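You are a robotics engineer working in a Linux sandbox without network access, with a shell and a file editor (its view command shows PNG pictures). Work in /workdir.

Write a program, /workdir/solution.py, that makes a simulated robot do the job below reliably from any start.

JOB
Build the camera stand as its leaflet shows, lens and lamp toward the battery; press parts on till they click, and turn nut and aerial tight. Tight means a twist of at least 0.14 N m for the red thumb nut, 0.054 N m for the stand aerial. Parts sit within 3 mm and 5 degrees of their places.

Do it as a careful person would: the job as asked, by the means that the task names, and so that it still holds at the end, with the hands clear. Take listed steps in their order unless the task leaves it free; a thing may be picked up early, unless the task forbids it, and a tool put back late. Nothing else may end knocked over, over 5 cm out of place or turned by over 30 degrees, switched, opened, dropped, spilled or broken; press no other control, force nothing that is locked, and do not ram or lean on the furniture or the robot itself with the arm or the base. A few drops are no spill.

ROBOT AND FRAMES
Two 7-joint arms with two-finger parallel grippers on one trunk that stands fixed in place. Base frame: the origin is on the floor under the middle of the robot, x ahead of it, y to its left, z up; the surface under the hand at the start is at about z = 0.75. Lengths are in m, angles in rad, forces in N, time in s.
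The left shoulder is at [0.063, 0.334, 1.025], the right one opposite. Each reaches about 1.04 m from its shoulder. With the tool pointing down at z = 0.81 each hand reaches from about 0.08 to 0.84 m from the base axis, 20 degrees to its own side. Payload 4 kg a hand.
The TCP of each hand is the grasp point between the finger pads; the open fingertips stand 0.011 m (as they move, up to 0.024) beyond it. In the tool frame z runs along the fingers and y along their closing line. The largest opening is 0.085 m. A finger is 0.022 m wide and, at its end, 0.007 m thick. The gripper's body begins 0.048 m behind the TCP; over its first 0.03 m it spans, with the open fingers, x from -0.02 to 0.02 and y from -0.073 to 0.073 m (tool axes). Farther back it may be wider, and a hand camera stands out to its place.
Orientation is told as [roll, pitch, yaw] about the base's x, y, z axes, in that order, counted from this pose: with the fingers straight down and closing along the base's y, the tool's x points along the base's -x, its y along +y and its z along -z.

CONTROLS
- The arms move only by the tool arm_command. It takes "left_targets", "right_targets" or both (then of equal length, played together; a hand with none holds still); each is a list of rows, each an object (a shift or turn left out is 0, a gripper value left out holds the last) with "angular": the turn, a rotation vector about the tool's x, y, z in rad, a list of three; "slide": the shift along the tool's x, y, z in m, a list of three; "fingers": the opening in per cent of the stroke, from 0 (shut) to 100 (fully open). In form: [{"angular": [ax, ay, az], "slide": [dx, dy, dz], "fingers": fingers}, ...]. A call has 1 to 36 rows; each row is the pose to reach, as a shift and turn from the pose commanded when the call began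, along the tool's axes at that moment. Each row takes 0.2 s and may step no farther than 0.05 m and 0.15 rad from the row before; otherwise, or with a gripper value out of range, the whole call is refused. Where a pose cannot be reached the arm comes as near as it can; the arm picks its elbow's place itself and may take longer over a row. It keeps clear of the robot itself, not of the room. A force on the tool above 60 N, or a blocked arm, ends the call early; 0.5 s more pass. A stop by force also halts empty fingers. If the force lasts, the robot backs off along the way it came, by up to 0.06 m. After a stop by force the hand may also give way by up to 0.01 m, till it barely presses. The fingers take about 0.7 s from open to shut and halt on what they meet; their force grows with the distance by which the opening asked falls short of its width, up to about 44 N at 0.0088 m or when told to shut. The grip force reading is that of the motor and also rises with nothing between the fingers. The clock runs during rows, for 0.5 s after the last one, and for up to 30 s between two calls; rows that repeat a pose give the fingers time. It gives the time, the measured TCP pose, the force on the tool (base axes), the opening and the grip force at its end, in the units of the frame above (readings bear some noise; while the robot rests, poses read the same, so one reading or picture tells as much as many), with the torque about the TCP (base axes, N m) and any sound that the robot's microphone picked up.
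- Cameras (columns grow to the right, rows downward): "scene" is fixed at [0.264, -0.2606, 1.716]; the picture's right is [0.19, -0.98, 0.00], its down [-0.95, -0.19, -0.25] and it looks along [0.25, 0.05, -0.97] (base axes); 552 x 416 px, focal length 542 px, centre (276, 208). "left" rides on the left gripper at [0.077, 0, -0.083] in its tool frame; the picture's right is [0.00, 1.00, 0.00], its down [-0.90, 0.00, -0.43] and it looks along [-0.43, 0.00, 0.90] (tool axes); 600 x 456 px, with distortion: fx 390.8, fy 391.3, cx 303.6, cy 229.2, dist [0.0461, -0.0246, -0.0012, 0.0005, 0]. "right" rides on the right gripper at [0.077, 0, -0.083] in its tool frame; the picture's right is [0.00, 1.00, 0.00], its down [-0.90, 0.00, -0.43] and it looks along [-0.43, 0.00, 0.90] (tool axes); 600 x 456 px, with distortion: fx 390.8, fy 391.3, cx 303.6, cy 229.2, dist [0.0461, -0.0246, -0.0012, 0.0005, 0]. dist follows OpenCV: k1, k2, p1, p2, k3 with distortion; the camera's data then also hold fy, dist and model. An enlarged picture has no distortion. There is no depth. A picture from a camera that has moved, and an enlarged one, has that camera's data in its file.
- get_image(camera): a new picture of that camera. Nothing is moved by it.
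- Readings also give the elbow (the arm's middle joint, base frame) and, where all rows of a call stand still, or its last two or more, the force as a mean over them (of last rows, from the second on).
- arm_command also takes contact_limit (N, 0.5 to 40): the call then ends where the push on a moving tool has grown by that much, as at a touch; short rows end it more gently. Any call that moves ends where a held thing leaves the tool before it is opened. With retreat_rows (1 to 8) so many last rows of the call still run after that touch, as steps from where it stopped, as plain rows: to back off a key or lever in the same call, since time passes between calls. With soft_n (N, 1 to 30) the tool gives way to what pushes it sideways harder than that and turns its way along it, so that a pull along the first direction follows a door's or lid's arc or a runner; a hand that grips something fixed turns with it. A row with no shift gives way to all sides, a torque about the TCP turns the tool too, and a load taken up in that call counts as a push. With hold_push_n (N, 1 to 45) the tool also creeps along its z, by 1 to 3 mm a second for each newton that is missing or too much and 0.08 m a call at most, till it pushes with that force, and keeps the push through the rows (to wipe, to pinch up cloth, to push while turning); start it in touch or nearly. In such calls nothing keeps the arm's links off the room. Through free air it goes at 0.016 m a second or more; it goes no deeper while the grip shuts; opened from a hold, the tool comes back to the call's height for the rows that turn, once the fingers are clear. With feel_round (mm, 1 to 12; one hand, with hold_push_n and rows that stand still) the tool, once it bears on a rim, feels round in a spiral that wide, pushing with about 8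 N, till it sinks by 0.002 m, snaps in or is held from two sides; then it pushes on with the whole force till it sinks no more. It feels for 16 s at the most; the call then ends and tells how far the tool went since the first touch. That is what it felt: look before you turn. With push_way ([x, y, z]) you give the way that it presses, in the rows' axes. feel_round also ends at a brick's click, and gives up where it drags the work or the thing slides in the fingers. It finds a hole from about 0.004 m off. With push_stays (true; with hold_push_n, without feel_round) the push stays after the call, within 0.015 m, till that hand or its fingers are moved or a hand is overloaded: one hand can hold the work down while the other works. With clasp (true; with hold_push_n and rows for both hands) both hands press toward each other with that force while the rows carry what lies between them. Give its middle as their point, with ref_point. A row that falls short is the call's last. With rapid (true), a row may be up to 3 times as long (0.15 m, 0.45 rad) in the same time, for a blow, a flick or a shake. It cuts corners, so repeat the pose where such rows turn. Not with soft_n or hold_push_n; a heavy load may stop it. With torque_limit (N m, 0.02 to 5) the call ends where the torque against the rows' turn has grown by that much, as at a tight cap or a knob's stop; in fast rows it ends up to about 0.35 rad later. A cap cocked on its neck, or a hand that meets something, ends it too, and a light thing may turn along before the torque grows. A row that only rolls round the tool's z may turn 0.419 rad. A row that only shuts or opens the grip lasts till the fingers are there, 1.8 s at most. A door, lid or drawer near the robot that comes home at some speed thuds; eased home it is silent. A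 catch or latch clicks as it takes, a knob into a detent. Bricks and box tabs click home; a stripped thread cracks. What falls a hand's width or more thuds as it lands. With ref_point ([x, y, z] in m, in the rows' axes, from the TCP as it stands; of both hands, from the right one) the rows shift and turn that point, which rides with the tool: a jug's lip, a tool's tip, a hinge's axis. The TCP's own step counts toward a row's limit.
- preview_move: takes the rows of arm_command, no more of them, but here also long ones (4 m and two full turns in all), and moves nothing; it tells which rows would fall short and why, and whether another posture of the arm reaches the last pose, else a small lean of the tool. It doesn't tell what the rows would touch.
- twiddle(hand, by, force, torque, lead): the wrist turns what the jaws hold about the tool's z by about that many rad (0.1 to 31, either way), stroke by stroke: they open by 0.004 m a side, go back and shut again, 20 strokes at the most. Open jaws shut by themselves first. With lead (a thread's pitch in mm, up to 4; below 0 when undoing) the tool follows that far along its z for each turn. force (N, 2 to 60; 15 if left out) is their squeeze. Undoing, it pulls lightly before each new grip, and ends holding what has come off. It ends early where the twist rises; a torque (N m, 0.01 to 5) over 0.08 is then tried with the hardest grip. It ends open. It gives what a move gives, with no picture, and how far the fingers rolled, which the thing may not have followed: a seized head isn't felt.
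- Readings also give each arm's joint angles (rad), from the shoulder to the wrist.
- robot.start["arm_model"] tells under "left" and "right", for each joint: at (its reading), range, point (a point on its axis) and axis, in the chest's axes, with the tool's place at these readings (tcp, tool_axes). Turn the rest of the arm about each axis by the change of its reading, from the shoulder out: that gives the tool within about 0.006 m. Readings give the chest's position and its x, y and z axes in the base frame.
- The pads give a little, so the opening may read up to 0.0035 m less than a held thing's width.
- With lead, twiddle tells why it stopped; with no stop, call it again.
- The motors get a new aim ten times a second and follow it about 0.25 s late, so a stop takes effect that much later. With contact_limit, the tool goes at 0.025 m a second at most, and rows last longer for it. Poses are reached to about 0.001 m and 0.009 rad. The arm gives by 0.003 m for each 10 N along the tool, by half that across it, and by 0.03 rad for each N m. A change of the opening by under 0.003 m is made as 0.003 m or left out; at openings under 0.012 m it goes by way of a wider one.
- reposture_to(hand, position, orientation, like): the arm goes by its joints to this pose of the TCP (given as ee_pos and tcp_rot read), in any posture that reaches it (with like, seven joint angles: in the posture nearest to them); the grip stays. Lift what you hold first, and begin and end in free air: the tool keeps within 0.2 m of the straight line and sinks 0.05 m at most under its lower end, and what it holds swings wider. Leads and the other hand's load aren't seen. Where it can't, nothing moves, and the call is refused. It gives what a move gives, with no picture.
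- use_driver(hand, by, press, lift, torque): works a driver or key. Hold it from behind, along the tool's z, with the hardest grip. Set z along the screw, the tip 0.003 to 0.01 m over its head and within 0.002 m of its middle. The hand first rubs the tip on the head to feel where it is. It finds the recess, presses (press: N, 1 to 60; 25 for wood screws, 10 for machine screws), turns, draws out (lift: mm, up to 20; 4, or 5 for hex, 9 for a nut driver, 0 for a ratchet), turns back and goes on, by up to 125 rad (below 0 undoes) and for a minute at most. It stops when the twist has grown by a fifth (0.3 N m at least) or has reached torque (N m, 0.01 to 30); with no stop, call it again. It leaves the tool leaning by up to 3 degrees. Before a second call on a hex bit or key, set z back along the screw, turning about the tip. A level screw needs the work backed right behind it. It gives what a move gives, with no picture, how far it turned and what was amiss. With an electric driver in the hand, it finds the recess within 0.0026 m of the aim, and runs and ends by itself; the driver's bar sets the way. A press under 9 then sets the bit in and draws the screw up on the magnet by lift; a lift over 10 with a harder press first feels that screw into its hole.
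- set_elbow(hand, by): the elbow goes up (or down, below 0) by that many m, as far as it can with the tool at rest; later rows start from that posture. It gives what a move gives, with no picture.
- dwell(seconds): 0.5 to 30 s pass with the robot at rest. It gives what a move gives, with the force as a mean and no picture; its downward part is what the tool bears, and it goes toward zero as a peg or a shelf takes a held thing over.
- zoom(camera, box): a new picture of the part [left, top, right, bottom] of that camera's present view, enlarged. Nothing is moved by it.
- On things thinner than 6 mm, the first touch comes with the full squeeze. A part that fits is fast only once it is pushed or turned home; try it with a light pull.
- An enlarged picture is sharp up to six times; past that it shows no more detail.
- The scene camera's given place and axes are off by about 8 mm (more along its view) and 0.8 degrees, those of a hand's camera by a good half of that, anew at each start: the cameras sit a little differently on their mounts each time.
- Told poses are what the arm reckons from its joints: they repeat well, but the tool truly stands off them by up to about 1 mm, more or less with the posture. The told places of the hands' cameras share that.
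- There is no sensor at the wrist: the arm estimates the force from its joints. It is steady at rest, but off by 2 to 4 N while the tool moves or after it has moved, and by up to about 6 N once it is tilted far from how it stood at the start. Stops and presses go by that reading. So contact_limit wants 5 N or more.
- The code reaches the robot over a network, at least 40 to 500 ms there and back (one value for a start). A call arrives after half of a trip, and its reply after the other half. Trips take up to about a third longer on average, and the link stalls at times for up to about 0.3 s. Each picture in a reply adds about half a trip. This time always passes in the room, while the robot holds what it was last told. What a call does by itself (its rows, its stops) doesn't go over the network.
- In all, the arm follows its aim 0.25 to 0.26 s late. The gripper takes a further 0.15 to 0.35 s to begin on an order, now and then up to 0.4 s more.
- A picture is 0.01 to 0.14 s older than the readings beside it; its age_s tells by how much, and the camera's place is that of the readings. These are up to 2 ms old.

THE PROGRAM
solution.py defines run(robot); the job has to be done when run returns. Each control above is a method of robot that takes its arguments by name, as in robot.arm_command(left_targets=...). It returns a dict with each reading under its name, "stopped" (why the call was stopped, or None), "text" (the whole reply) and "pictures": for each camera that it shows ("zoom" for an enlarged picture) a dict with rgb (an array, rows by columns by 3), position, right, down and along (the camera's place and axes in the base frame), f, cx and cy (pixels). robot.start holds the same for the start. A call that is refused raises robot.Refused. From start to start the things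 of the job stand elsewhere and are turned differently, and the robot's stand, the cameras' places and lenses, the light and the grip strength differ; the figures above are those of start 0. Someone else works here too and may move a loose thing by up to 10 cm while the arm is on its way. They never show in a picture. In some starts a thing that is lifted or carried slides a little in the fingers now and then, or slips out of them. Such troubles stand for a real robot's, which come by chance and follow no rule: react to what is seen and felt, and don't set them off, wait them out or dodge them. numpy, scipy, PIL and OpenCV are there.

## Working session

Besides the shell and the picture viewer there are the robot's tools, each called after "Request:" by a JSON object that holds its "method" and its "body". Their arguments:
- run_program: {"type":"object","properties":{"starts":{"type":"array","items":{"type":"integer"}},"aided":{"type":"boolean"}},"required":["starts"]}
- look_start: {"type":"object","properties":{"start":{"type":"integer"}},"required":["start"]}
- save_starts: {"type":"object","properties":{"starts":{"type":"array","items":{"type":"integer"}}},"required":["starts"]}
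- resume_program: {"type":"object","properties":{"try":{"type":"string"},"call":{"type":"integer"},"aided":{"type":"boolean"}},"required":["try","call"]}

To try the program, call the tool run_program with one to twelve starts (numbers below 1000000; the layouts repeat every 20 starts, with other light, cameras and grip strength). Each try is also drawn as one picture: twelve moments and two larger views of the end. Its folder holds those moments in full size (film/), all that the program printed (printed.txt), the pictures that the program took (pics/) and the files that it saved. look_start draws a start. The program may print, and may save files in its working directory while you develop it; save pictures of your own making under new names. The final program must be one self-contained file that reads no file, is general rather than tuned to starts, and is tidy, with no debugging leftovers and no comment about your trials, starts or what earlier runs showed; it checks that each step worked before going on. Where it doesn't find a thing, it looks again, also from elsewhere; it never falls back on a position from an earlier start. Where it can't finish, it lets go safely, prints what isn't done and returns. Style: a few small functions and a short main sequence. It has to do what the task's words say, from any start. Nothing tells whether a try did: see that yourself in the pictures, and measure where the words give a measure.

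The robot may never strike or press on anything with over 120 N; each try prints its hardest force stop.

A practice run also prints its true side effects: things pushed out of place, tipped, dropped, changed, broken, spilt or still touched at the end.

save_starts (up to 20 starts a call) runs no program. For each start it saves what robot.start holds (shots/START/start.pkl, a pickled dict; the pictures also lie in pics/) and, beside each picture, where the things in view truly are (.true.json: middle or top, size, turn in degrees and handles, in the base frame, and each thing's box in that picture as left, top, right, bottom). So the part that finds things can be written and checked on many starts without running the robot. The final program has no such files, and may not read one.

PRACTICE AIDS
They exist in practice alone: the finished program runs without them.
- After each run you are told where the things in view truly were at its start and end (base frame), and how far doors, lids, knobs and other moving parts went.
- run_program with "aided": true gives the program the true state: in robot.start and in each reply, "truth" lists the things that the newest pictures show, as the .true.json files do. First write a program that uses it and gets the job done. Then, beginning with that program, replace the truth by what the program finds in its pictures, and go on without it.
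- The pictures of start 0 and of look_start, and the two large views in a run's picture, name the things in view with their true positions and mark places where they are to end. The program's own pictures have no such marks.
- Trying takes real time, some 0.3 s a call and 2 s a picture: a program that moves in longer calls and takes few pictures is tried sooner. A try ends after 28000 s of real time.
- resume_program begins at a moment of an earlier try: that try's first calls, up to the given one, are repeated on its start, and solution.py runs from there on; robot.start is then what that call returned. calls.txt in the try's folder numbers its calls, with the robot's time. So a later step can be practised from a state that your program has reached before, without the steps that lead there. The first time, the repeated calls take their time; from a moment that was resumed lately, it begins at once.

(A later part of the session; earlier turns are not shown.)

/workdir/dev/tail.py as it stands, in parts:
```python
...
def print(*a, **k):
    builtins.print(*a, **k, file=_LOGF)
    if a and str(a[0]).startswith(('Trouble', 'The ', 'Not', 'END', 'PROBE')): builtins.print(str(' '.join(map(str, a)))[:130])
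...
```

Request:
{"method": "run_program", "body": {"starts": [200,201,206,213,214,217]}}

```text
start 200: the program ran to its end; ended at 1140 s after 396 calls; force stops 0; side effects: none; picture: runs/060_start200/film.png
truly, at the start (base frame, m): stand foot middle [0.495, -0.308, 0.77], turned -96.0 degrees; stand bridge middle [0.641, -0.268, 0.759], turned -68.0 degrees; lamp filter middle [0.615, -0.075, 0.781], turned 0.0 degrees; stand battery middle [0.359, -0.415, 0.758], turned -142.0 degrees; stand aerial middle [0.555, -0.075, 0.791], turned -90.0 degrees; stand column middle [0.678, -0.412, 0.805], turned -85.0 degrees; red thumb nut middle [0.593, -0.142, 0.757], turned -15.0 degrees; stand camera middle [0.397, -0.103, 0.768], turned -34.0 degrees; stand lamp middle [0.541, -0.476, 0.766], turned -97.0 degrees; plug-in microphone middle [0.497, -0.174, 0.758], turned -171.0 degrees; thumb nut middle [0.46, 0.05, 0.757], turned -90.0 degrees; contact board middle [0.605, 0.05, 0.754], turned 0.0 degrees; battery cell middle [0.69, 0.119, 0.786], turned -90.0 degrees; battery cell middle [0.69, 0.152, 0.786], turned -90.0 degrees; pack base middle [0.565, 0.2, 0.8], turned -90.0 degrees; battery cell middle [0.69, 0.184, 0.786], turned -90.0 degrees
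truly, at the end (base frame, m): stand foot middle [0.494, -0.308, 0.77], turned -96.0 degrees; stand bridge middle [0.514, -0.31, 0.865], turned -98.0 degrees; lamp filter middle [0.491, -0.365, 0.904], turned -99.0 degrees; stand battery middle [0.458, -0.304, 0.795], turned -96.0 degrees; stand aerial middle [0.452, -0.361, 0.808], turned -46.0 degrees; stand column middle [0.514, -0.31, 0.825], turned -96.0 degrees; red thumb nut middle [0.514, -0.31, 0.872], turned -22.0 degrees; stand camera middle [0.519, -0.252, 0.889], turned -97.0 degrees; stand lamp middle [0.502, -0.367, 0.891], turned -99.0 degrees; plug-in microphone middle [0.522, -0.253, 0.929], turned -86.0 degrees; cell spacer middle [0.605, 0.35, 0.755], turned 0.0 degrees; pack cover middle [0.48, 0.2, 0.754], turned -90.0 degrees; pack base middle [0.565, 0.2, 0.8], turned -90.0 degrees
The camera stand is built.

start 201: the program ran to its end; ended at 1911 s after 620 calls; force stops 0; side effects: none; picture: runs/060_start201/film.png
truly, at the start (base frame, m): stand foot middle [0.585, -0.55, 0.77], turned 84.0 degrees; stand bridge middle [0.559, -0.273, 0.759], turned -156.0 degrees; lamp filter middle [0.615, -0.075, 0.781], turned 0.0 degrees; stand battery middle [0.442, -0.411, 0.758], turned 55.0 degrees; stand aerial middle [0.555, -0.075, 0.791], turned -90.0 degrees; stand column middle [0.52, -0.36, 0.805], turned -88.0 degrees; red thumb nut middle [0.611, -0.169, 0.757], turned -53.0 degrees; stand camera middle [0.29, -0.143, 0.768], turned 98.0 degrees; stand lamp middle [0.401, -0.152, 0.766], turned -8.0 degrees; plug-in microphone middle [0.597, -0.021, 0.758], turned -56.0 degrees; thumb nut middle [0.46, 0.05, 0.757], turned -90.0 degrees; pack cover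 middle [0.48, 0.2, 0.754], turned -90.0 degrees; contact board middle [0.605, 0.05, 0.754], turned 0.0 degrees; pack base middle [0.565, 0.2, 0.8], turned -90.0 degrees; battery cell middle [0.69, 0.119, 0.786], turned -90.0 degrees; battery cell middle [0.69, 0.152, 0.786], turned -90.0 degrees
truly, at the end (base frame, m): stand foot middle [0.585, -0.55, 0.77], turned 84.0 degrees; stand bridge middle [0.566, -0.547, 0.865], turned 84.0 degrees; lamp filter middle [0.587, -0.492, 0.904], turned 84.0 degrees; stand battery middle [0.621, -0.554, 0.795], turned 83.0 degrees; stand aerial middle [0.627, -0.496, 0.808], turned -152.0 degrees; stand column middle [0.565, -0.548, 0.825], turned 84.0 degrees; red thumb nut middle [0.565, -0.548, 0.872], turned -163.0 degrees; stand camera middle [0.563, -0.605, 0.889], turned 83.0 degrees; stand lamp middle [0.576, -0.49, 0.891], turned 84.0 degrees; plug-in microphone middle [0.559, -0.605, 0.929], turned 72.0 degrees; cell spacer middle [0.605, 0.35, 0.755], turned 0.0 degrees; pack cover middle [0.48, 0.2, 0.754], turned -90.0 degrees; camera stand leaflet middle [0.772, -0.388, 0.883], turned -93.0 degrees; pack base middle [0.565, 0.2, 0.8], turned -90.0 degrees
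Trouble: the fingers missed the battery.
Trouble: the arm was stopped (stopped in row 10 (right hand): the held thing left the tool; the commanded pose is now the measured one).
The camera does not click on this shoe, so the bridge has to be turned round.
The camera stand is built.

start 206: the program ran to its end; ended at 1831 s after 627 calls; force stops 0; side effects: none; picture: runs/060_start206/film.png
truly, at the start (base frame, m): stand foot middle [0.525, -0.29, 0.77], turned -90.0 degrees; stand bridge middle [0.626, -0.149, 0.759], turned 27.0 degrees; lamp filter middle [0.615, -0.075, 0.781], turned 0.0 degrees; stand battery middle [0.401, -0.275, 0.758], turned -44.0 degrees; stand aerial middle [0.555, -0.075, 0.791], turned -90.0 degrees; stand column middle [0.55, -0.451, 0.805], turned -94.0 degrees; red thumb nut middle [0.639, -0.476, 0.757], turned 131.0 degrees; stand camera middle [0.308, -0.256, 0.768], turned 173.0 degrees; stand lamp middle [0.454, -0.41, 0.766], turned 93.0 degrees; plug-in microphone middle [0.611, -0.352, 0.758], turned -121.0 degrees; thumb nut middle [0.46, 0.05, 0.757], turned -90.0 degrees; pack cover middle [0.48, 0.2, 0.754], turned -90.0 degrees; contact board middle [0.605, 0.05, 0.754], turned 0.0 degrees; pack base middle [0.565, 0.2, 0.8], turned -90.0 degrees
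truly, at the end (base frame, m): stand foot middle [0.525, -0.29, 0.77], turned -90.0 degrees; stand bridge middle [0.545, -0.29, 0.865], turned -91.0 degrees; lamp filter middle [0.53, -0.348, 0.904], turned -90.0 degrees; stand battery middle [0.489, -0.29, 0.794], turned -90.0 degrees; stand aerial middle [0.489, -0.348, 0.808], turned -165.0 degrees; stand column middle [0.545, -0.29, 0.825], turned -90.0 degrees; red thumb nut middle [0.545, -0.29, 0.872], turned 43.0 degrees; stand camera middle [0.543, -0.232, 0.889], turned -91.0 degrees; stand lamp middle [0.54, -0.348, 0.891], turned -91.0 degrees; plug-in microphone middle [0.546, -0.232, 0.929], turned -76.0 degrees; cell spacer middle [0.605, 0.35, 0.755], turned 0.0 degrees; pack cover middle [0.48, 0.2, 0.754], turned -90.0 degrees; pack base middle [0.565, 0.2, 0.8], turned -90.0 degrees
Trouble: the arm was stopped (stopped in row 8 (right hand): the held thing left the tool; the commanded pose is now the measured one).
The camera does not click on this shoe, so the bridge has to be turned round.
Trouble: the arm was stopped (stopped in row 4 (right hand): the held thing left the tool; the commanded pose is now the measured one).
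The camera stand is built.

start 213: the program ran to its end; ended at 1075 s after 385 calls; force stops 0; side effects: none; picture: runs/060_start213/film.png
truly, at the start (base frame, m): stand foot middle [0.346, -0.044, 0.77], turned -110.0 degrees; stand bridge middle [0.587, -0.24, 0.759], turned -70.0 degrees; lamp filter middle [0.615, -0.075, 0.781], turned 0.0 degrees; stand battery middle [0.615, -0.389, 0.758], turned -65.0 degrees; stand aerial middle [0.555, -0.075, 0.791], turned -90.0 degrees; stand column middle [0.499, -0.322, 0.805], turned -81.0 degrees; red thumb nut middle [0.403, -0.309, 0.757], turned 76.0 degrees; stand camera middle [0.69, -0.194, 0.768], turned 38.0 degrees; stand lamp middle [0.422, -0.488, 0.766], turned -57.0 degrees; plug-in microphone middle [0.428, -0.193, 0.759], turned -28.0 degrees; thumb nut middle [0.46, 0.05, 0.757], turned -90.0 degrees; contact board middle [0.605, 0.05, 0.754], turned 0.0 degrees; pack cover middle [0.48, 0.2, 0.754], turned -90.0 degrees; pack base middle [0.565, 0.2, 0.8], turned -90.0 degrees; battery cell middle [0.69, 0.12, 0.786], turned -90.0 degrees; battery cell middle [0.69, 0.152, 0.786], turned -90.0 degrees
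truly, at the end (base frame, m): stand foot middle [0.346, -0.044, 0.77], turned -110.0 degrees; stand bridge middle [0.364, -0.051, 0.865], turned -110.0 degrees; lamp filter middle [0.331, -0.1, 0.904], turned -110.0 degrees; stand battery middle [0.312, -0.032, 0.794], turned -111.0 degrees; stand aerial middle [0.292, -0.086, 0.808], turned -31.0 degrees; stand column middle [0.365, -0.051, 0.825], turned -110.0 degrees; red thumb nut middle [0.365, -0.051, 0.872], turned 157.0 degrees; stand camera middle [0.381, 0.005, 0.889], turned -109.0 degrees; stand lamp middle [0.341, -0.104, 0.891], turned -111.0 degrees; plug-in microphone middle [0.384, 0.004, 0.929], turned -52.0 degrees; cell spacer middle [0.605, 0.35, 0.755], turned 0.0 degrees; pack cover middle [0.48, 0.2, 0.754], turned -90.0 degrees; pack base middle [0.565, 0.2, 0.8], turned -90.0 degrees
The camera stand is built.

start 214: the program ran to its end; ended at 1128 s after 362 calls; force stops 0; side effects: none; picture: runs/060_start214/film.png
truly, at the start (base frame, m): stand foot middle [0.521, -0.264, 0.77], turned -73.0 degrees; stand bridge middle [0.631, -0.347, 0.759], turned -88.0 degrees; lamp filter middle [0.615, -0.075, 0.781], turned 0.0 degrees; stand battery middle [0.409, -0.053, 0.758], turned 75.0 degrees; stand aerial middle [0.555, -0.075, 0.791], turned -90.0 degrees; stand column middle [0.611, -0.473, 0.805], turned -114.0 degrees; red thumb nut middle [0.362, -0.343, 0.757], turned 162.0 degrees; stand camera middle [0.526, -0.439, 0.768], turned 60.0 degrees; stand lamp middle [0.517, -0.521, 0.766], turned 12.0 degrees; plug-in microphone middle [0.493, -0.123, 0.758], turned -121.0 degrees; thumb nut middle [0.46, 0.05, 0.757], turned -90.0 degrees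; contact board middle [0.605, 0.05, 0.754], turned 0.0 degrees; pack cover middle [0.48, 0.2, 0.754], turned -90.0 degrees; pack base middle [0.565, 0.2, 0.8], turned -90.0 degrees; battery cell middle [0.69, 0.119, 0.786], turned -90.0 degrees
truly, at the end (base frame, m): stand foot middle [0.521, -0.264, 0.77], turned -73.0 degrees; stand bridge middle [0.54, -0.258, 0.865], turned -73.0 degrees; lamp filter middle [0.542, -0.318, 0.904], turned -73.0 degrees; stand battery middle [0.486, -0.274, 0.794], turned -73.0 degrees; stand aerial middle [0.503, -0.33, 0.808], turned -105.0 degrees; stand column middle [0.54, -0.258, 0.825], turned -73.0 degrees; red thumb nut middle [0.54, -0.258, 0.872], turned 143.0 degrees; stand camera middle [0.52, -0.204, 0.889], turned -72.0 degrees; stand lamp middle [0.552, -0.315, 0.891], turned -73.0 degrees; plug-in microphone middle [0.524, -0.202, 0.929], turned -59.0 degrees; cell spacer middle [0.605, 0.35, 0.755], turned 0.0 degrees; pack cover middle [0.48, 0.2, 0.754], turned -90.0 degrees; pack base middle [0.565, 0.2, 0.8], turned -90.0 degrees
The camera stand is built.

start 217: the program ran to its end; ended at 1119 s after 428 calls; force stops 0; side effects: none; picture: runs/060_start217/film.png
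truly, at the start (base frame, m): stand foot middle [0.478, -0.266, 0.77], turned -91.0 degrees; stand bridge middle [0.581, -0.317, 0.759], turned -87.0 degrees; lamp filter middle [0.615, -0.075, 0.781], turned 0.0 degrees; stand battery middle [0.687, -0.347, 0.758], turned -104.0 degrees; stand aerial middle [0.555, -0.075, 0.791], turned -90.0 degrees; stand column middle [0.588, -0.435, 0.805], turned -87.0 degrees; red thumb nut middle [0.641, -0.219, 0.757], turned 64.0 degrees; stand camera middle [0.379, -0.032, 0.768], turned -20.0 degrees; stand lamp middle [0.696, -0.126, 0.766], turned 71.0 degrees; plug-in microphone middle [0.587, -0.144, 0.758], turned -48.0 degrees; thumb nut middle [0.46, 0.05, 0.757], turned -90.0 degrees; contact board middle [0.605, 0.05, 0.754], turned 0.0 degrees; battery cell middle [0.69, 0.12, 0.786], turned -90.0 degrees; battery cell middle [0.69, 0.152, 0.786], turned -90.0 degrees; pack base middle [0.565, 0.2, 0.8], turned -90.0 degrees; battery cell middle [0.69, 0.184, 0.786], turned -90.0 degrees
truly, at the end (base frame, m): stand foot middle [0.479, -0.267, 0.77], turned -92.0 degrees; stand bridge middle [0.499, -0.268, 0.865], turned -91.0 degrees; lamp filter middle [0.484, -0.325, 0.904], turned -93.0 degrees; stand battery middle [0.443, -0.266, 0.795], turned -92.0 degrees; stand aerial middle [0.441, -0.324, 0.808], turned -63.0 degrees; stand column middle [0.499, -0.267, 0.825], turned -92.0 degrees; red thumb nut middle [0.499, -0.267, 0.872], turned 66.0 degrees; stand camera middle [0.497, -0.21, 0.889], turned -92.0 degrees; stand lamp middle [0.493, -0.325, 0.891], turned -93.0 degrees; plug-in microphone middle [0.5, -0.21, 0.929], turned -105.0 degrees; cell spacer middle [0.605, 0.35, 0.755],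 turned 0.0 degrees; pack cover middle [0.48, 0.2, 0.754], turned -90.0 degrees; pack base middle [0.565, 0.2, 0.8], turned -90.0 degrees
Trouble: the stand's foot is not to be seen.
Trouble: the fingers missed the nut.
The camera stand is built.
```

```bash
cd /workdir; python3 - <<'E'
from PIL import Image
import glob
fs=sorted(glob.glob('runs/059_*/film.png')+glob.glob('runs/060_*/film.png'))
print(fs)
import os
print(sorted(os.listdir('runs/060_start200/film')))
for r in sorted(glob.glob('runs/059_*')+glob.glob('runs/060_*')):
    print(r, sorted(os.listdir(r+'/pics'))[-4:])
E
```

```text
['runs/059_start202/film.png', 'runs/059_start205/film.png', 'runs/059_start208/film.png', 'runs/059_start211/film.png', 'runs/060_start200/film.png', 'runs/060_start201/film.png', 'runs/060_start206/film.png', 'runs/060_start213/film.png', 'runs/060_start214/film.png', 'runs/060_start217/film.png']
['00_0s.png', '01_26s.png', '02_62s.png', '03_115s.png', '04_153s.png', '05_196s.png', '06_320s.png', '07_402s.png', '08_549s.png', '09_735s.png', '10_961s.png', '11_1140s.png']
runs/059_start202 ['406_zoom.json', '406_zoom.png', '407_zoom.json', '407_zoom.png']
runs/059_start205 ['783_zoom.json', '783_zoom.png', '784_zoom.json', '784_zoom.png']
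runs/059_start208 ['416_zoom.json', '416_zoom.png', '417_zoom.json', '417_zoom.png']
runs/059_start211 ['458_zoom.json', '458_zoom.png', '459_zoom.json', '459_zoom.png']
runs/060_start200 ['439_zoom.json', '439_zoom.png', '440_zoom.json', '440_zoom.png']
runs/060_start201 ['671_zoom.json', '671_zoom.png', '672_zoom.json', '672_zoom.png']
runs/060_start206 ['676_zoom.json', '676_zoom.png', '677_zoom.json', '677_zoom.png']
runs/060_start213 ['427_zoom.json', '427_zoom.png', '428_zoom.json', '428_zoom.png']
runs/060_start214 ['406_zoom.json', '406_zoom.png', '407_zoom.json', '407_zoom.png']
runs/060_start217 ['471_zoom.json', '471_zoom.png', '472_zoom.json', '472_zoom.png']
```

View /workdir/runs/060_start217/film.png

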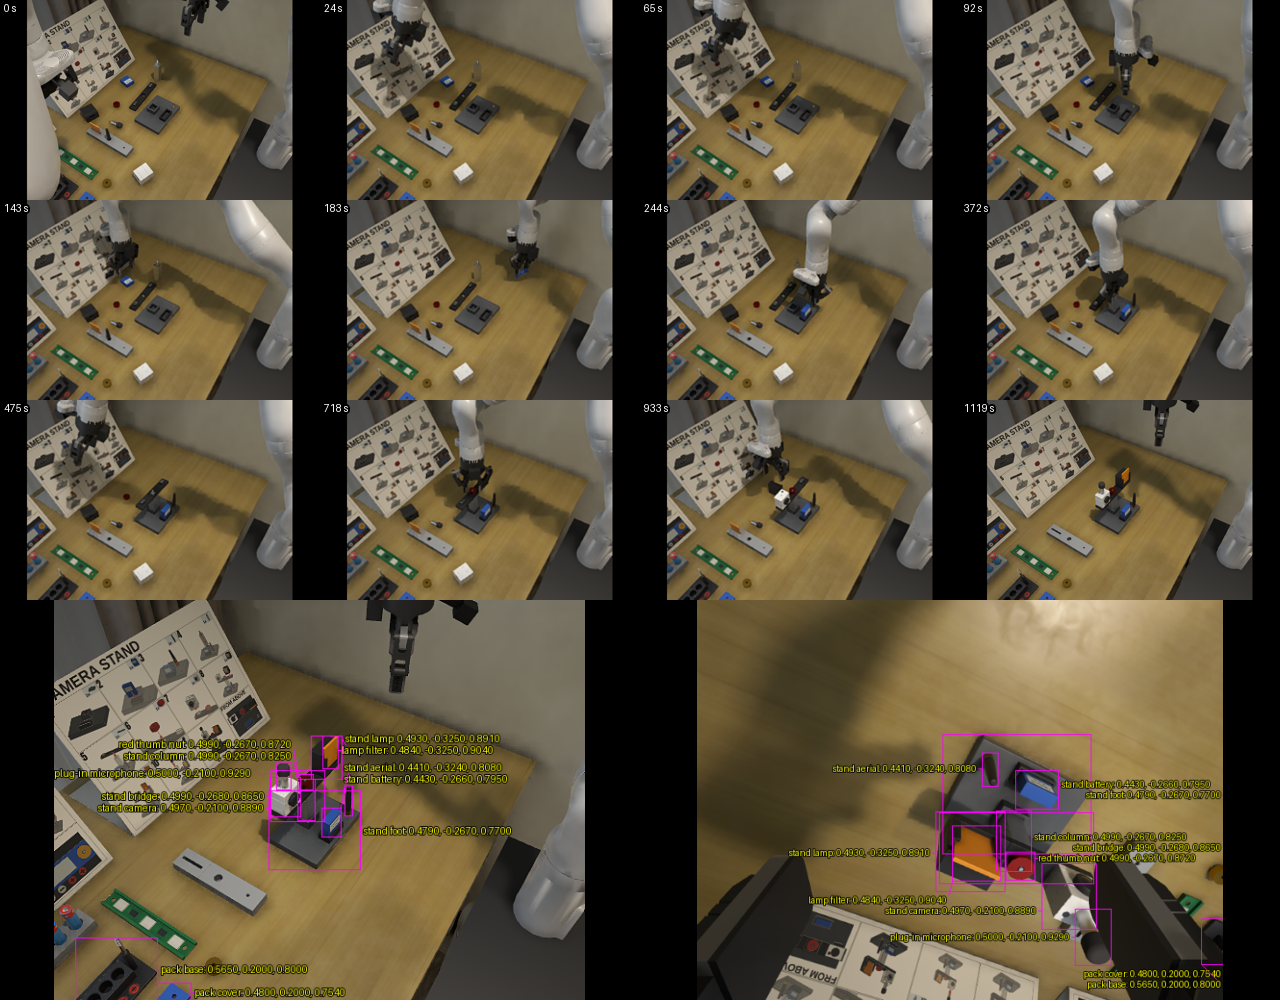

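Request:
{"method": "run_program", "body": {"starts": [303,304,307,309,310,312,315,316,318,319]}}

```text
start 303: the program ran to its end; ended at 1889 s after 646 calls; force stops 0; side effects: none; picture: runs/061_start303/film.png
truly, at the start (base frame, m): stand foot middle [0.483, -0.228, 0.77], turned -88.0 degrees; stand bridge middle [0.644, -0.442, 0.759], turned -178.0 degrees; lamp filter middle [0.615, -0.025, 0.781], turned 0.0 degrees; stand battery middle [0.676, -0.294, 0.758], turned 97.0 degrees; stand aerial middle [0.555, -0.025, 0.791], turned -90.0 degrees; stand column middle [0.585, -0.33, 0.805], turned -60.0 degrees; red thumb nut middle [0.667, -0.227, 0.757], turned -116.0 degrees; stand camera middle [0.345, -0.231, 0.768], turned -73.0 degrees; stand lamp middle [0.597, -0.197, 0.766], turned 76.0 degrees; plug-in microphone middle [0.511, -0.058, 0.758], turned -141.0 degrees; thumb nut middle [0.46, 0.1, 0.757], turned -90.0 degrees; contact board middle [0.605, 0.1, 0.754], turned 0.0 degrees; pack cover middle [0.48, 0.25, 0.754], turned -90.0 degrees; pack base middle [0.565, 0.25, 0.8], turned -90.0 degrees; battery cell middle [0.69, 0.169, 0.786], turned -90.0 degrees; battery cell middle [0.69, 0.202, 0.786], turned -90.0 degrees
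truly, at the end (base frame, m): stand foot middle [0.483, -0.228, 0.77], turned -88.0 degrees; stand bridge middle [0.503, -0.227, 0.865], turned -89.0 degrees; lamp filter middle [0.489, -0.285, 0.904], turned -89.0 degrees; stand battery middle [0.447, -0.229, 0.795], turned 92.0 degrees; stand aerial middle [0.449, -0.287, 0.808], turned -83.0 degrees; stand column middle [0.503, -0.227, 0.825], turned -88.0 degrees; red thumb nut middle [0.503, -0.227, 0.872], turned -139.0 degrees; stand camera middle [0.499, -0.169, 0.889], turned -89.0 degrees; stand lamp middle [0.5, -0.285, 0.891], turned -89.0 degrees; plug-in microphone middle [0.502, -0.169, 0.929], turned -96.0 degrees; pack cover middle [0.48, 0.25, 0.754], turned -90.0 degrees; cell spacer middle [0.605, 0.4, 0.755], turned 0.0 degrees; pack base middle [0.565, 0.25, 0.8], turned -90.0 degrees
Trouble: the arm was stopped (stopped in row 5 (right hand): the held thing left the tool; the commanded pose is now the measured one).
The camera does not click on this shoe, so the bridge has to be turned round.
Trouble: the arm was stopped (stopped in row 4 (right hand): the held thing left the tool; the commanded pose is now the measured one).
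The camera stand is built.

start 304: the program ran to its end; ended at 1006 s after 379 calls; force stops 0; side effects: none; picture: runs/061_start304/film.png
truly, at the start (base frame, m): stand foot middle [0.542, -0.271, 0.77], turned -79.0 degrees; stand bridge middle [0.505, -0.48, 0.759], turned -66.0 degrees; lamp filter middle [0.615, -0.075, 0.781], turned 0.0 degrees; stand battery middle [0.396, -0.33, 0.758], turned -75.0 degrees; stand aerial middle [0.555, -0.075, 0.791], turned -90.0 degrees; stand column middle [0.62, -0.478, 0.805], turned -81.0 degrees; red thumb nut middle [0.565, -0.144, 0.757], turned 38.0 degrees; stand camera middle [0.375, -0.058, 0.768], turned -83.0 degrees; stand lamp middle [0.7, -0.394, 0.766], turned 30.0 degrees; plug-in microphone middle [0.42, -0.199, 0.758], turned -166.0 degrees; thumb nut middle [0.46, 0.05, 0.757], turned -90.0 degrees; contact board middle [0.605, 0.05, 0.754], turned 0.0 degrees; battery cell middle [0.69, 0.12, 0.786], turned -90.0 degrees; battery cell middle [0.69, 0.152, 0.786], turned -90.0 degrees; pack base middle [0.565, 0.2, 0.8], turned -90.0 degrees; battery cell middle [0.69, 0.184, 0.786], turned -90.0 degrees
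truly, at the end (base frame, m): stand foot middle [0.542, -0.271, 0.77], turned -79.0 degrees; stand bridge middle [0.562, -0.267, 0.865], turned -79.0 degrees; lamp filter middle [0.559, -0.327, 0.904], turned -79.0 degrees; stand battery middle [0.507, -0.277, 0.794], turned -79.0 degrees; stand aerial middle [0.518, -0.334, 0.808], turned -171.0 degrees; stand column middle [0.562, -0.267, 0.825], turned -79.0 degrees; red thumb nut middle [0.562, -0.267, 0.872], turned 34.0 degrees; stand camera middle [0.547, -0.211, 0.889], turned -79.0 degrees; stand lamp middle [0.569, -0.325, 0.891], turned -79.0 degrees; plug-in microphone middle [0.551, -0.21, 0.929], turned -70.0 degrees; cell spacer middle [0.605, 0.35, 0.755], turned 0.0 degrees; pack cover middle [0.48, 0.2, 0.754], turned -90.0 degrees; pack base middle [0.565, 0.2, 0.8], turned -90.0 degrees
The camera stand is built.

start 307: the program ran to its end; ended at 2049 s after 695 calls; force stops 0; side effects: none; picture: runs/061_start307/film.png
truly, at the start (base frame, m): stand foot middle [0.537, -0.359, 0.77], turned 96.0 degrees; stand bridge middle [0.393, -0.219, 0.759], turned 116.0 degrees; lamp filter middle [0.615, -0.075, 0.781], turned 0.0 degrees; stand battery middle [0.389, -0.491, 0.758], turned -93.0 degrees; stand aerial middle [0.555, -0.075, 0.791], turned -90.0 degrees; stand column middle [0.672, -0.358, 0.805], turned -62.0 degrees; red thumb nut middle [0.568, -0.156, 0.757], turned 118.0 degrees; stand camera middle [0.338, -0.406, 0.768], turned -130.0 degrees; stand lamp middle [0.66, -0.477, 0.766], turned 27.0 degrees; plug-in microphone middle [0.534, -0.201, 0.759], turned -72.0 degrees; cell spacer middle [0.605, 0.35, 0.755], turned 0.0 degrees;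 battery cell middle [0.69, 0.28, 0.786], turned -90.0 degrees; battery cell middle [0.69, 0.248, 0.786], turned -90.0 degrees; pack base middle [0.565, 0.2, 0.8], turned -90.0 degrees; pack cover middle [0.48, 0.2, 0.754], turned -90.0 degrees; battery cell middle [0.69, 0.216, 0.786], turned -90.0 degrees
truly, at the end (base frame, m): stand foot middle [0.536, -0.359, 0.77], turned 96.0 degrees; stand bridge middle [0.516, -0.361, 0.865], turned 95.0 degrees; lamp filter middle [0.525, -0.302, 0.904], turned 96.0 degrees; stand battery middle [0.572, -0.356, 0.794], turned 96.0 degrees; stand aerial middle [0.566, -0.298, 0.808], turned -163.0 degrees; stand column middle [0.517, -0.361, 0.825], turned 96.0 degrees; red thumb nut middle [0.517, -0.361, 0.872], turned -17.0 degrees; stand camera middle [0.525, -0.419, 0.889], turned 94.0 degrees; stand lamp middle [0.515, -0.303, 0.891], turned 95.0 degrees; plug-in microphone middle [0.521, -0.419, 0.929], turned 177.0 degrees; cell spacer middle [0.605, 0.35, 0.755], turned 0.0 degrees; pack cover middle [0.48, 0.2, 0.754], turned -90.0 degrees; pack base middle [0.565, 0.2, 0.8], turned -90.0 degrees
Trouble: the arm was stopped (stopped in row 7 (right hand): the held thing left the tool; the commanded pose is now the measured one).
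Trouble: the arm was stopped (stopped in row 4 (right hand): the held thing left the tool; the commanded pose is now the measured one).
Trouble: the arm was stopped (stopped in row 5 (right hand): the held thing left the tool; the commanded pose is now the measured one).
Trouble: the camera is not where it was.
The camera does not click on this shoe, so the bridge has to be turned round.
The camera stand is built.

start 309: the program ran to its end; ended at 1556 s after 498 calls; force stops 0; side effects: none; picture: runs/061_start309/film.png
truly, at the start (base frame, m): stand foot middle [0.475, -0.292, 0.77], turned 167.0 degrees; stand bridge middle [0.556, -0.444, 0.759], turned 169.0 degrees; lamp filter middle [0.615, -0.125, 0.781], turned 0.0 degrees; stand battery middle [0.426, -0.578, 0.758], turned 171.0 degrees; stand aerial middle [0.555, -0.125, 0.791], turned -90.0 degrees; stand column middle [0.605, -0.506, 0.805], turned -119.0 degrees; red thumb nut middle [0.645, -0.382, 0.757], turned 9.0 degrees; stand camera middle [0.442, -0.075, 0.768], turned 154.0 degrees; stand lamp middle [0.365, -0.437, 0.766], turned -124.0 degrees; cell spacer middle [0.605, 0.3, 0.755], turned 0.0 degrees; battery cell middle [0.69, 0.23, 0.786], turned -90.0 degrees; battery cell middle [0.69, 0.198, 0.786], turned -90.0 degrees; pack base middle [0.565, 0.15, 0.8], turned -90.0 degrees; pack cover middle [0.48, 0.15, 0.754], turned -90.0 degrees; battery cell middle [0.69, 0.166, 0.786], turned -90.0 degrees; battery cell middle [0.69, 0.134, 0.786], turned -90.0 degrees
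truly, at the end (base frame, m): stand foot middle [0.475, -0.292, 0.77], turned 167.0 degrees; stand bridge middle [0.47, -0.312, 0.865], turned 167.0 degrees; lamp filter middle [0.416, -0.284, 0.904], turned 168.0 degrees; stand battery middle [0.483, -0.257, 0.794], turned 167.0 degrees; stand aerial middle [0.426, -0.244, 0.808], turned -97.0 degrees; stand column middle [0.47, -0.312, 0.825], turned 167.0 degrees; red thumb nut middle [0.47, -0.312, 0.872], turned -180.0 degrees; stand camera middle [0.527, -0.321, 0.889], turned 167.0 degrees; stand lamp middle [0.414, -0.295, 0.891], turned 168.0 degrees; plug-in microphone middle [0.526, -0.324, 0.929], turned 133.0 degrees; cell spacer middle [0.605, 0.3, 0.755], turned 0.0 degrees
The camera does not click on this shoe, so the bridge has to be turned round.
The camera stand is built.

start 310: the program ran to its end; ended at 1895 s after 620 calls; force stops 0; side effects: none; picture: runs/061_start310/film.png
truly, at the start (base frame, m): stand foot middle [0.53, -0.294, 0.77], turned -87.0 degrees; stand bridge middle [0.634, -0.285, 0.759], turned 100.0 degrees; lamp filter middle [0.615, -0.075, 0.781], turned 0.0 degrees; stand battery middle [0.493, -0.146, 0.758], turned -92.0 degrees; stand aerial middle [0.555, -0.075, 0.791], turned -90.0 degrees; stand column middle [0.609, -0.411, 0.805], turned -122.0 degrees; red thumb nut middle [0.49, -0.421, 0.757], turned 53.0 degrees; stand camera middle [0.369, -0.001, 0.768], turned -94.0 degrees; stand lamp middle [0.694, -0.452, 0.766], turned -25.0 degrees; plug-in microphone middle [0.703, -0.249, 0.758], turned -17.0 degrees; thumb nut middle [0.46, 0.05, 0.757], turned -90.0 degrees; contact board middle [0.605, 0.05, 0.754],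 turned 0.0 degrees; battery cell middle [0.69, 0.12, 0.786], turned -90.0 degrees; battery cell middle [0.69, 0.152, 0.786], turned -90.0 degrees; pack base middle [0.565, 0.2, 0.8], turned -90.0 degrees; battery cell middle [0.69, 0.184, 0.786], turned -90.0 degrees
truly, at the end (base frame, m): stand foot middle [0.53, -0.294, 0.77], turned -88.0 degrees; stand bridge middle [0.55, -0.293, 0.865], turned -88.0 degrees; lamp filter middle [0.538, -0.352, 0.904], turned -88.0 degrees; stand battery middle [0.494, -0.295, 0.794], turned -89.0 degrees; stand aerial middle [0.496, -0.353, 0.808], turned -120.0 degrees; stand column middle [0.55, -0.293, 0.825], turned -89.0 degrees; red thumb nut middle [0.55, -0.293, 0.872], turned -141.0 degrees; stand camera middle [0.544, -0.235, 0.889], turned -88.0 degrees; stand lamp middle [0.548, -0.351, 0.891], turned -88.0 degrees; plug-in microphone middle [0.548, -0.235, 0.929], turned -75.0 degrees; cell spacer middle [0.605, 0.35, 0.755], turned 0.0 degrees; pack cover middle [0.48, 0.2, 0.754], turned -90.0 degrees; pack base middle [0.565, 0.2, 0.8], turned -90.0 degrees
Trouble: the arm was stopped (stopped in row 5 (right hand): the held thing left the tool; the commanded pose is now the measured one).
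The camera does not click on this shoe, so the bridge has to be turned round.
Trouble: the arm was stopped (stopped in row 5 (right hand): the held thing left the tool; the commanded pose is now the measured one).
The camera stand is built.

start 312: the program ran to its end; ended at 1554 s after 519 calls; force stops 0; side effects: none; picture: runs/061_start312/film.png
truly, at the start (base frame, m): stand foot middle [0.455, -0.263, 0.77], turned -119.0 degrees; stand bridge middle [0.479, -0.56, 0.759], turned 12.0 degrees; lamp filter middle [0.615, -0.075, 0.781], turned 0.0 degrees; stand battery middle [0.504, -0.471, 0.758], turned 123.0 degrees; stand aerial middle [0.555, -0.075, 0.791], turned -90.0 degrees; stand column middle [0.61, -0.388, 0.805], turned -79.0 degrees; red thumb nut middle [0.37, -0.104, 0.757], turned 103.0 degrees; stand camera middle [0.402, 0.004, 0.768], turned 6.0 degrees; stand lamp middle [0.593, -0.159, 0.766], turned 53.0 degrees; plug-in microphone middle [0.632, -0.31, 0.758], turned -165.0 degrees; thumb nut middle [0.46, 0.05, 0.757], turned -90.0 degrees; pack cover middle [0.48, 0.2, 0.754], turned -90.0 degrees; pack base middle [0.565, 0.2, 0.8], turned -90.0 degrees; contact board middle [0.605, 0.05, 0.754], turned 0.0 degrees; battery cell middle [0.69, 0.119, 0.786], turned -90.0 degrees; battery cell middle [0.69, 0.152, 0.786], turned -90.0 degrees
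truly, at the end (base frame, m): stand foot middle [0.455, -0.263, 0.77], turned -117.0 degrees; stand bridge middle [0.473, -0.272, 0.865], turned -117.0 degrees; lamp filter middle [0.434, -0.317, 0.904], turned -119.0 degrees; stand battery middle [0.423, -0.246, 0.794], turned -118.0 degrees; stand aerial middle [0.396, -0.298, 0.808], turned -33.0 degrees; stand column middle [0.473, -0.272, 0.825], turned -117.0 degrees; red thumb nut middle [0.473, -0.272, 0.872], turned -74.0 degrees; stand camera middle [0.496, -0.219, 0.889], turned -116.0 degrees; stand lamp middle [0.443, -0.322, 0.891], turned -119.0 degrees; plug-in microphone middle [0.499, -0.221, 0.929], turned -76.0 degrees; cell spacer middle [0.605, 0.35, 0.755], turned 0.0 degrees; pack cover middle [0.48, 0.2, 0.754], turned -90.0 degrees; pack base middle [0.565, 0.2, 0.8], turned -90.0 degrees
The camera does not click on this shoe, so the bridge has to be turned round.
The camera stand is built.

start 315: the program ran to its end; ended at 954 s after 366 calls; force stops 0; side effects: none; picture: runs/061_start315/film.png
truly, at the start (base frame, m): stand foot middle [0.544, -0.291, 0.77], turned -94.0 degrees; stand bridge middle [0.635, -0.29, 0.759], turned -90.0 degrees; lamp filter middle [0.615, -0.075, 0.781], turned 0.0 degrees; stand battery middle [0.62, -0.476, 0.758], turned 179.0 degrees; stand aerial middle [0.555, -0.075, 0.791], turned -90.0 degrees; stand column middle [0.524, -0.488, 0.805], turned -79.0 degrees; red thumb nut middle [0.436, -0.252, 0.757], turned 172.0 degrees; stand camera middle [0.688, -0.081, 0.768], turned 161.0 degrees; stand lamp middle [0.695, -0.342, 0.766], turned 152.0 degrees; plug-in microphone middle [0.431, -0.15, 0.758],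 turned -87.0 degrees; thumb nut middle [0.46, 0.05, 0.757], turned -90.0 degrees; pack cover middle [0.48, 0.2, 0.754], turned -90.0 degrees; contact board middle [0.605, 0.05, 0.754], turned 0.0 degrees; pack base middle [0.565, 0.2, 0.8], turned -90.0 degrees; camera stand leaflet middle [0.839, -0.29, 0.883], turned -90.0 degrees; battery cell middle [0.69, 0.119, 0.786], turned -90.0 degrees
truly, at the end (base frame, m): stand foot middle [0.544, -0.29, 0.77], turned -95.0 degrees; stand bridge middle [0.564, -0.292, 0.865], turned -96.0 degrees; lamp filter middle [0.543, -0.348, 0.904], turned -95.0 degrees; stand battery middle [0.508, -0.287, 0.794], turned -95.0 degrees; stand aerial middle [0.503, -0.345, 0.808], turned -47.0 degrees; stand column middle [0.564, -0.292, 0.825], turned -95.0 degrees; red thumb nut middle [0.564, -0.292, 0.872], turned 160.0 degrees; stand camera middle [0.566, -0.234, 0.889], turned -95.0 degrees; stand lamp middle [0.553, -0.349, 0.891], turned -95.0 degrees; plug-in microphone middle [0.57, -0.234, 0.929], turned -103.0 degrees; cell spacer middle [0.605, 0.35, 0.755], turned 0.0 degrees; pack cover middle [0.48, 0.2, 0.754], turned -90.0 degrees; pack base middle [0.565, 0.2, 0.8], turned -90.0 degrees
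The camera stand is built.

start 316: the program ran to its end; ended at 1058 s after 376 calls; force stops 0; side effects: none; picture: runs/061_start316/film.png
truly, at the start (base frame, m): stand foot middle [0.391, -0.453, 0.77], turned 161.0 degrees; stand bridge middle [0.347, -0.143, 0.759], turned -73.0 degrees; lamp filter middle [0.615, -0.075, 0.781], turned 0.0 degrees; stand battery middle [0.527, -0.312, 0.758], turned -178.0 degrees; stand aerial middle [0.555, -0.075, 0.791], turned -90.0 degrees; stand column middle [0.705, -0.41, 0.805], turned -73.0 degrees; red thumb nut middle [0.543, -0.145, 0.757], turned 151.0 degrees; stand camera middle [0.622, -0.161, 0.768], turned -12.0 degrees; stand lamp middle [0.501, -0.219, 0.766], turned -88.0 degrees; plug-in microphone middle [0.423, -0.166, 0.758], turned -67.0 degrees; thumb nut middle [0.46, 0.05, 0.757], turned -90.0 degrees; pack cover middle [0.48, 0.2, 0.754], turned -90.0 degrees; contact board middle [0.605, 0.05, 0.754], turned 0.0 degrees; pack base middle [0.565, 0.2, 0.8], turned -90.0 degrees; battery cell middle [0.69, 0.12, 0.786], turned -90.0 degrees; battery cell middle [0.69, 0.152, 0.786], turned -90.0 degrees
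truly, at the end (base frame, m): stand foot middle [0.391, -0.453, 0.77], turned 161.0 degrees; stand bridge middle [0.384, -0.472, 0.865], turned 162.0 degrees; lamp filter middle [0.334, -0.44, 0.904], turned 163.0 degrees; stand battery middle [0.403, -0.419, 0.794], turned 161.0 degrees; stand aerial middle [0.348, -0.4, 0.808], turned -99.0 degrees; stand column middle [0.384, -0.472, 0.825], turned 161.0 degrees; red thumb nut middle [0.384, -0.472, 0.872], turned 153.0 degrees; stand camera middle [0.44, -0.486, 0.889], turned 162.0 degrees; stand lamp middle [0.33, -0.45, 0.891], turned 163.0 degrees; plug-in microphone middle [0.439, -0.49, 0.929], turned 114.0 degrees; cell spacer middle [0.605, 0.35, 0.755], turned 0.0 degrees; pack cover middle [0.48, 0.2, 0.754], turned -90.0 degrees; pack base middle [0.565, 0.2, 0.8], turned -90.0 degrees
Trouble: the arm was stopped (stopped in row 5 (right hand): the held thing left the tool; the commanded pose is now the measured one).
The camera stand is built.

start 318: the program ran to its end; ended at 1020 s after 373 calls; force stops 0; side effects: none; picture: runs/061_start318/film.png
truly, at the start (base frame, m): stand foot middle [0.431, -0.33, 0.77], turned -112.0 degrees; stand bridge middle [0.497, -0.519, 0.759], turned -1.0 degrees; lamp filter middle [0.615, -0.075, 0.781], turned 0.0 degrees; stand battery middle [0.625, -0.412, 0.758], turned 77.0 degrees; stand aerial middle [0.555, -0.075, 0.791], turned -90.0 degrees; stand column middle [0.561, -0.337, 0.805], turned -56.0 degrees; red thumb nut middle [0.576, -0.212, 0.757], turned 19.0 degrees; stand camera middle [0.397, -0.142, 0.768], turned -104.0 degrees; stand lamp middle [0.662, -0.502, 0.766], turned 32.0 degrees; plug-in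 microphone middle [0.543, -0.018, 0.758], turned -69.0 degrees; thumb nut middle [0.46, 0.05, 0.757], turned -90.0 degrees; contact board middle [0.605, 0.05, 0.754], turned 0.0 degrees; pack cover middle [0.48, 0.2, 0.754], turned -90.0 degrees; pack base middle [0.565, 0.2, 0.8], turned -90.0 degrees; battery cell middle [0.69, 0.12, 0.786], turned -90.0 degrees
truly, at the end (base frame, m): stand foot middle [0.431, -0.331, 0.77], turned -112.0 degrees; stand bridge middle [0.449, -0.338, 0.865], turned -111.0 degrees; lamp filter middle [0.415, -0.386, 0.904], turned -113.0 degrees; stand battery middle [0.397, -0.317, 0.794], turned -112.0 degrees; stand aerial middle [0.376, -0.371, 0.808], turned -25.0 degrees; stand column middle [0.45, -0.338, 0.825], turned -111.0 degrees; red thumb nut middle [0.45, -0.338, 0.872], turned 23.0 degrees; stand camera middle [0.467, -0.283, 0.889], turned -110.0 degrees; stand lamp middle [0.424, -0.39, 0.891], turned -112.0 degrees; plug-in microphone middle [0.471, -0.284, 0.929], turned -73.0 degrees; cell spacer middle [0.605, 0.35, 0.755], turned 0.0 degrees; pack cover middle [0.48, 0.2, 0.754], turned -90.0 degrees; pack base middle [0.565, 0.2, 0.8], turned -90.0 degrees
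The camera stand is built.

start 319: the program ran to its end; ended at 933 s after 350 calls; force stops 0; side effects: none; picture: runs/061_start319/film.png
truly, at the start (base frame, m): stand foot middle [0.43, -0.251, 0.77], turned 24.0 degrees; stand bridge middle [0.659, -0.18, 0.759], turned -114.0 degrees; lamp filter middle [0.615, -0.075, 0.781], turned 0.0 degrees; stand battery middle [0.389, -0.096, 0.758], turned -167.0 degrees; stand aerial middle [0.555, -0.075, 0.791], turned -90.0 degrees; stand column middle [0.513, -0.467, 0.805], turned -128.0 degrees; red thumb nut middle [0.631, -0.01, 0.757], turned -151.0 degrees; stand camera middle [0.539, -0.391, 0.768], turned -86.0 degrees; stand lamp middle [0.674, -0.317, 0.766], turned -87.0 degrees; plug-in microphone middle [0.349, -0.066, 0.758], turned 148.0 degrees; thumb nut middle [0.46, 0.05, 0.757], turned -90.0 degrees; pack cover middle [0.48, 0.2, 0.754], turned -90.0 degrees; pack base middle [0.565, 0.2, 0.8], turned -90.0 degrees; contact board middle [0.605, 0.05, 0.754], turned 0.0 degrees; battery cell middle [0.69, 0.12, 0.786], turned -90.0 degrees; battery cell middle [0.69, 0.152, 0.786], turned -90.0 degrees
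truly, at the end (base frame, m): stand foot middle [0.43, -0.251, 0.77], turned 24.0 degrees; stand bridge middle [0.422, -0.233, 0.865], turned 23.0 degrees; lamp filter middle [0.481, -0.223, 0.904], turned 24.0 degrees; stand battery middle [0.444, -0.284, 0.794], turned 24.0 degrees; stand aerial middle [0.497, -0.26, 0.808], turned -67.0 degrees; stand column middle [0.421, -0.232, 0.825], turned 24.0 degrees; red thumb nut middle [0.421, -0.232, 0.872], turned -141.0 degrees; stand camera middle [0.37, -0.259, 0.889], turned 22.0 degrees; stand lamp middle [0.476, -0.214, 0.891], turned 23.0 degrees; plug-in microphone middle [0.368, -0.256, 0.929], turned -80.0 degrees; cell spacer middle [0.605, 0.35, 0.755], turned 0.0 degrees; pack cover middle [0.48, 0.2, 0.754], turned -90.0 degrees; pack base middle [0.565, 0.2, 0.8], turned -90.0 degrees
The camera stand is built.
```

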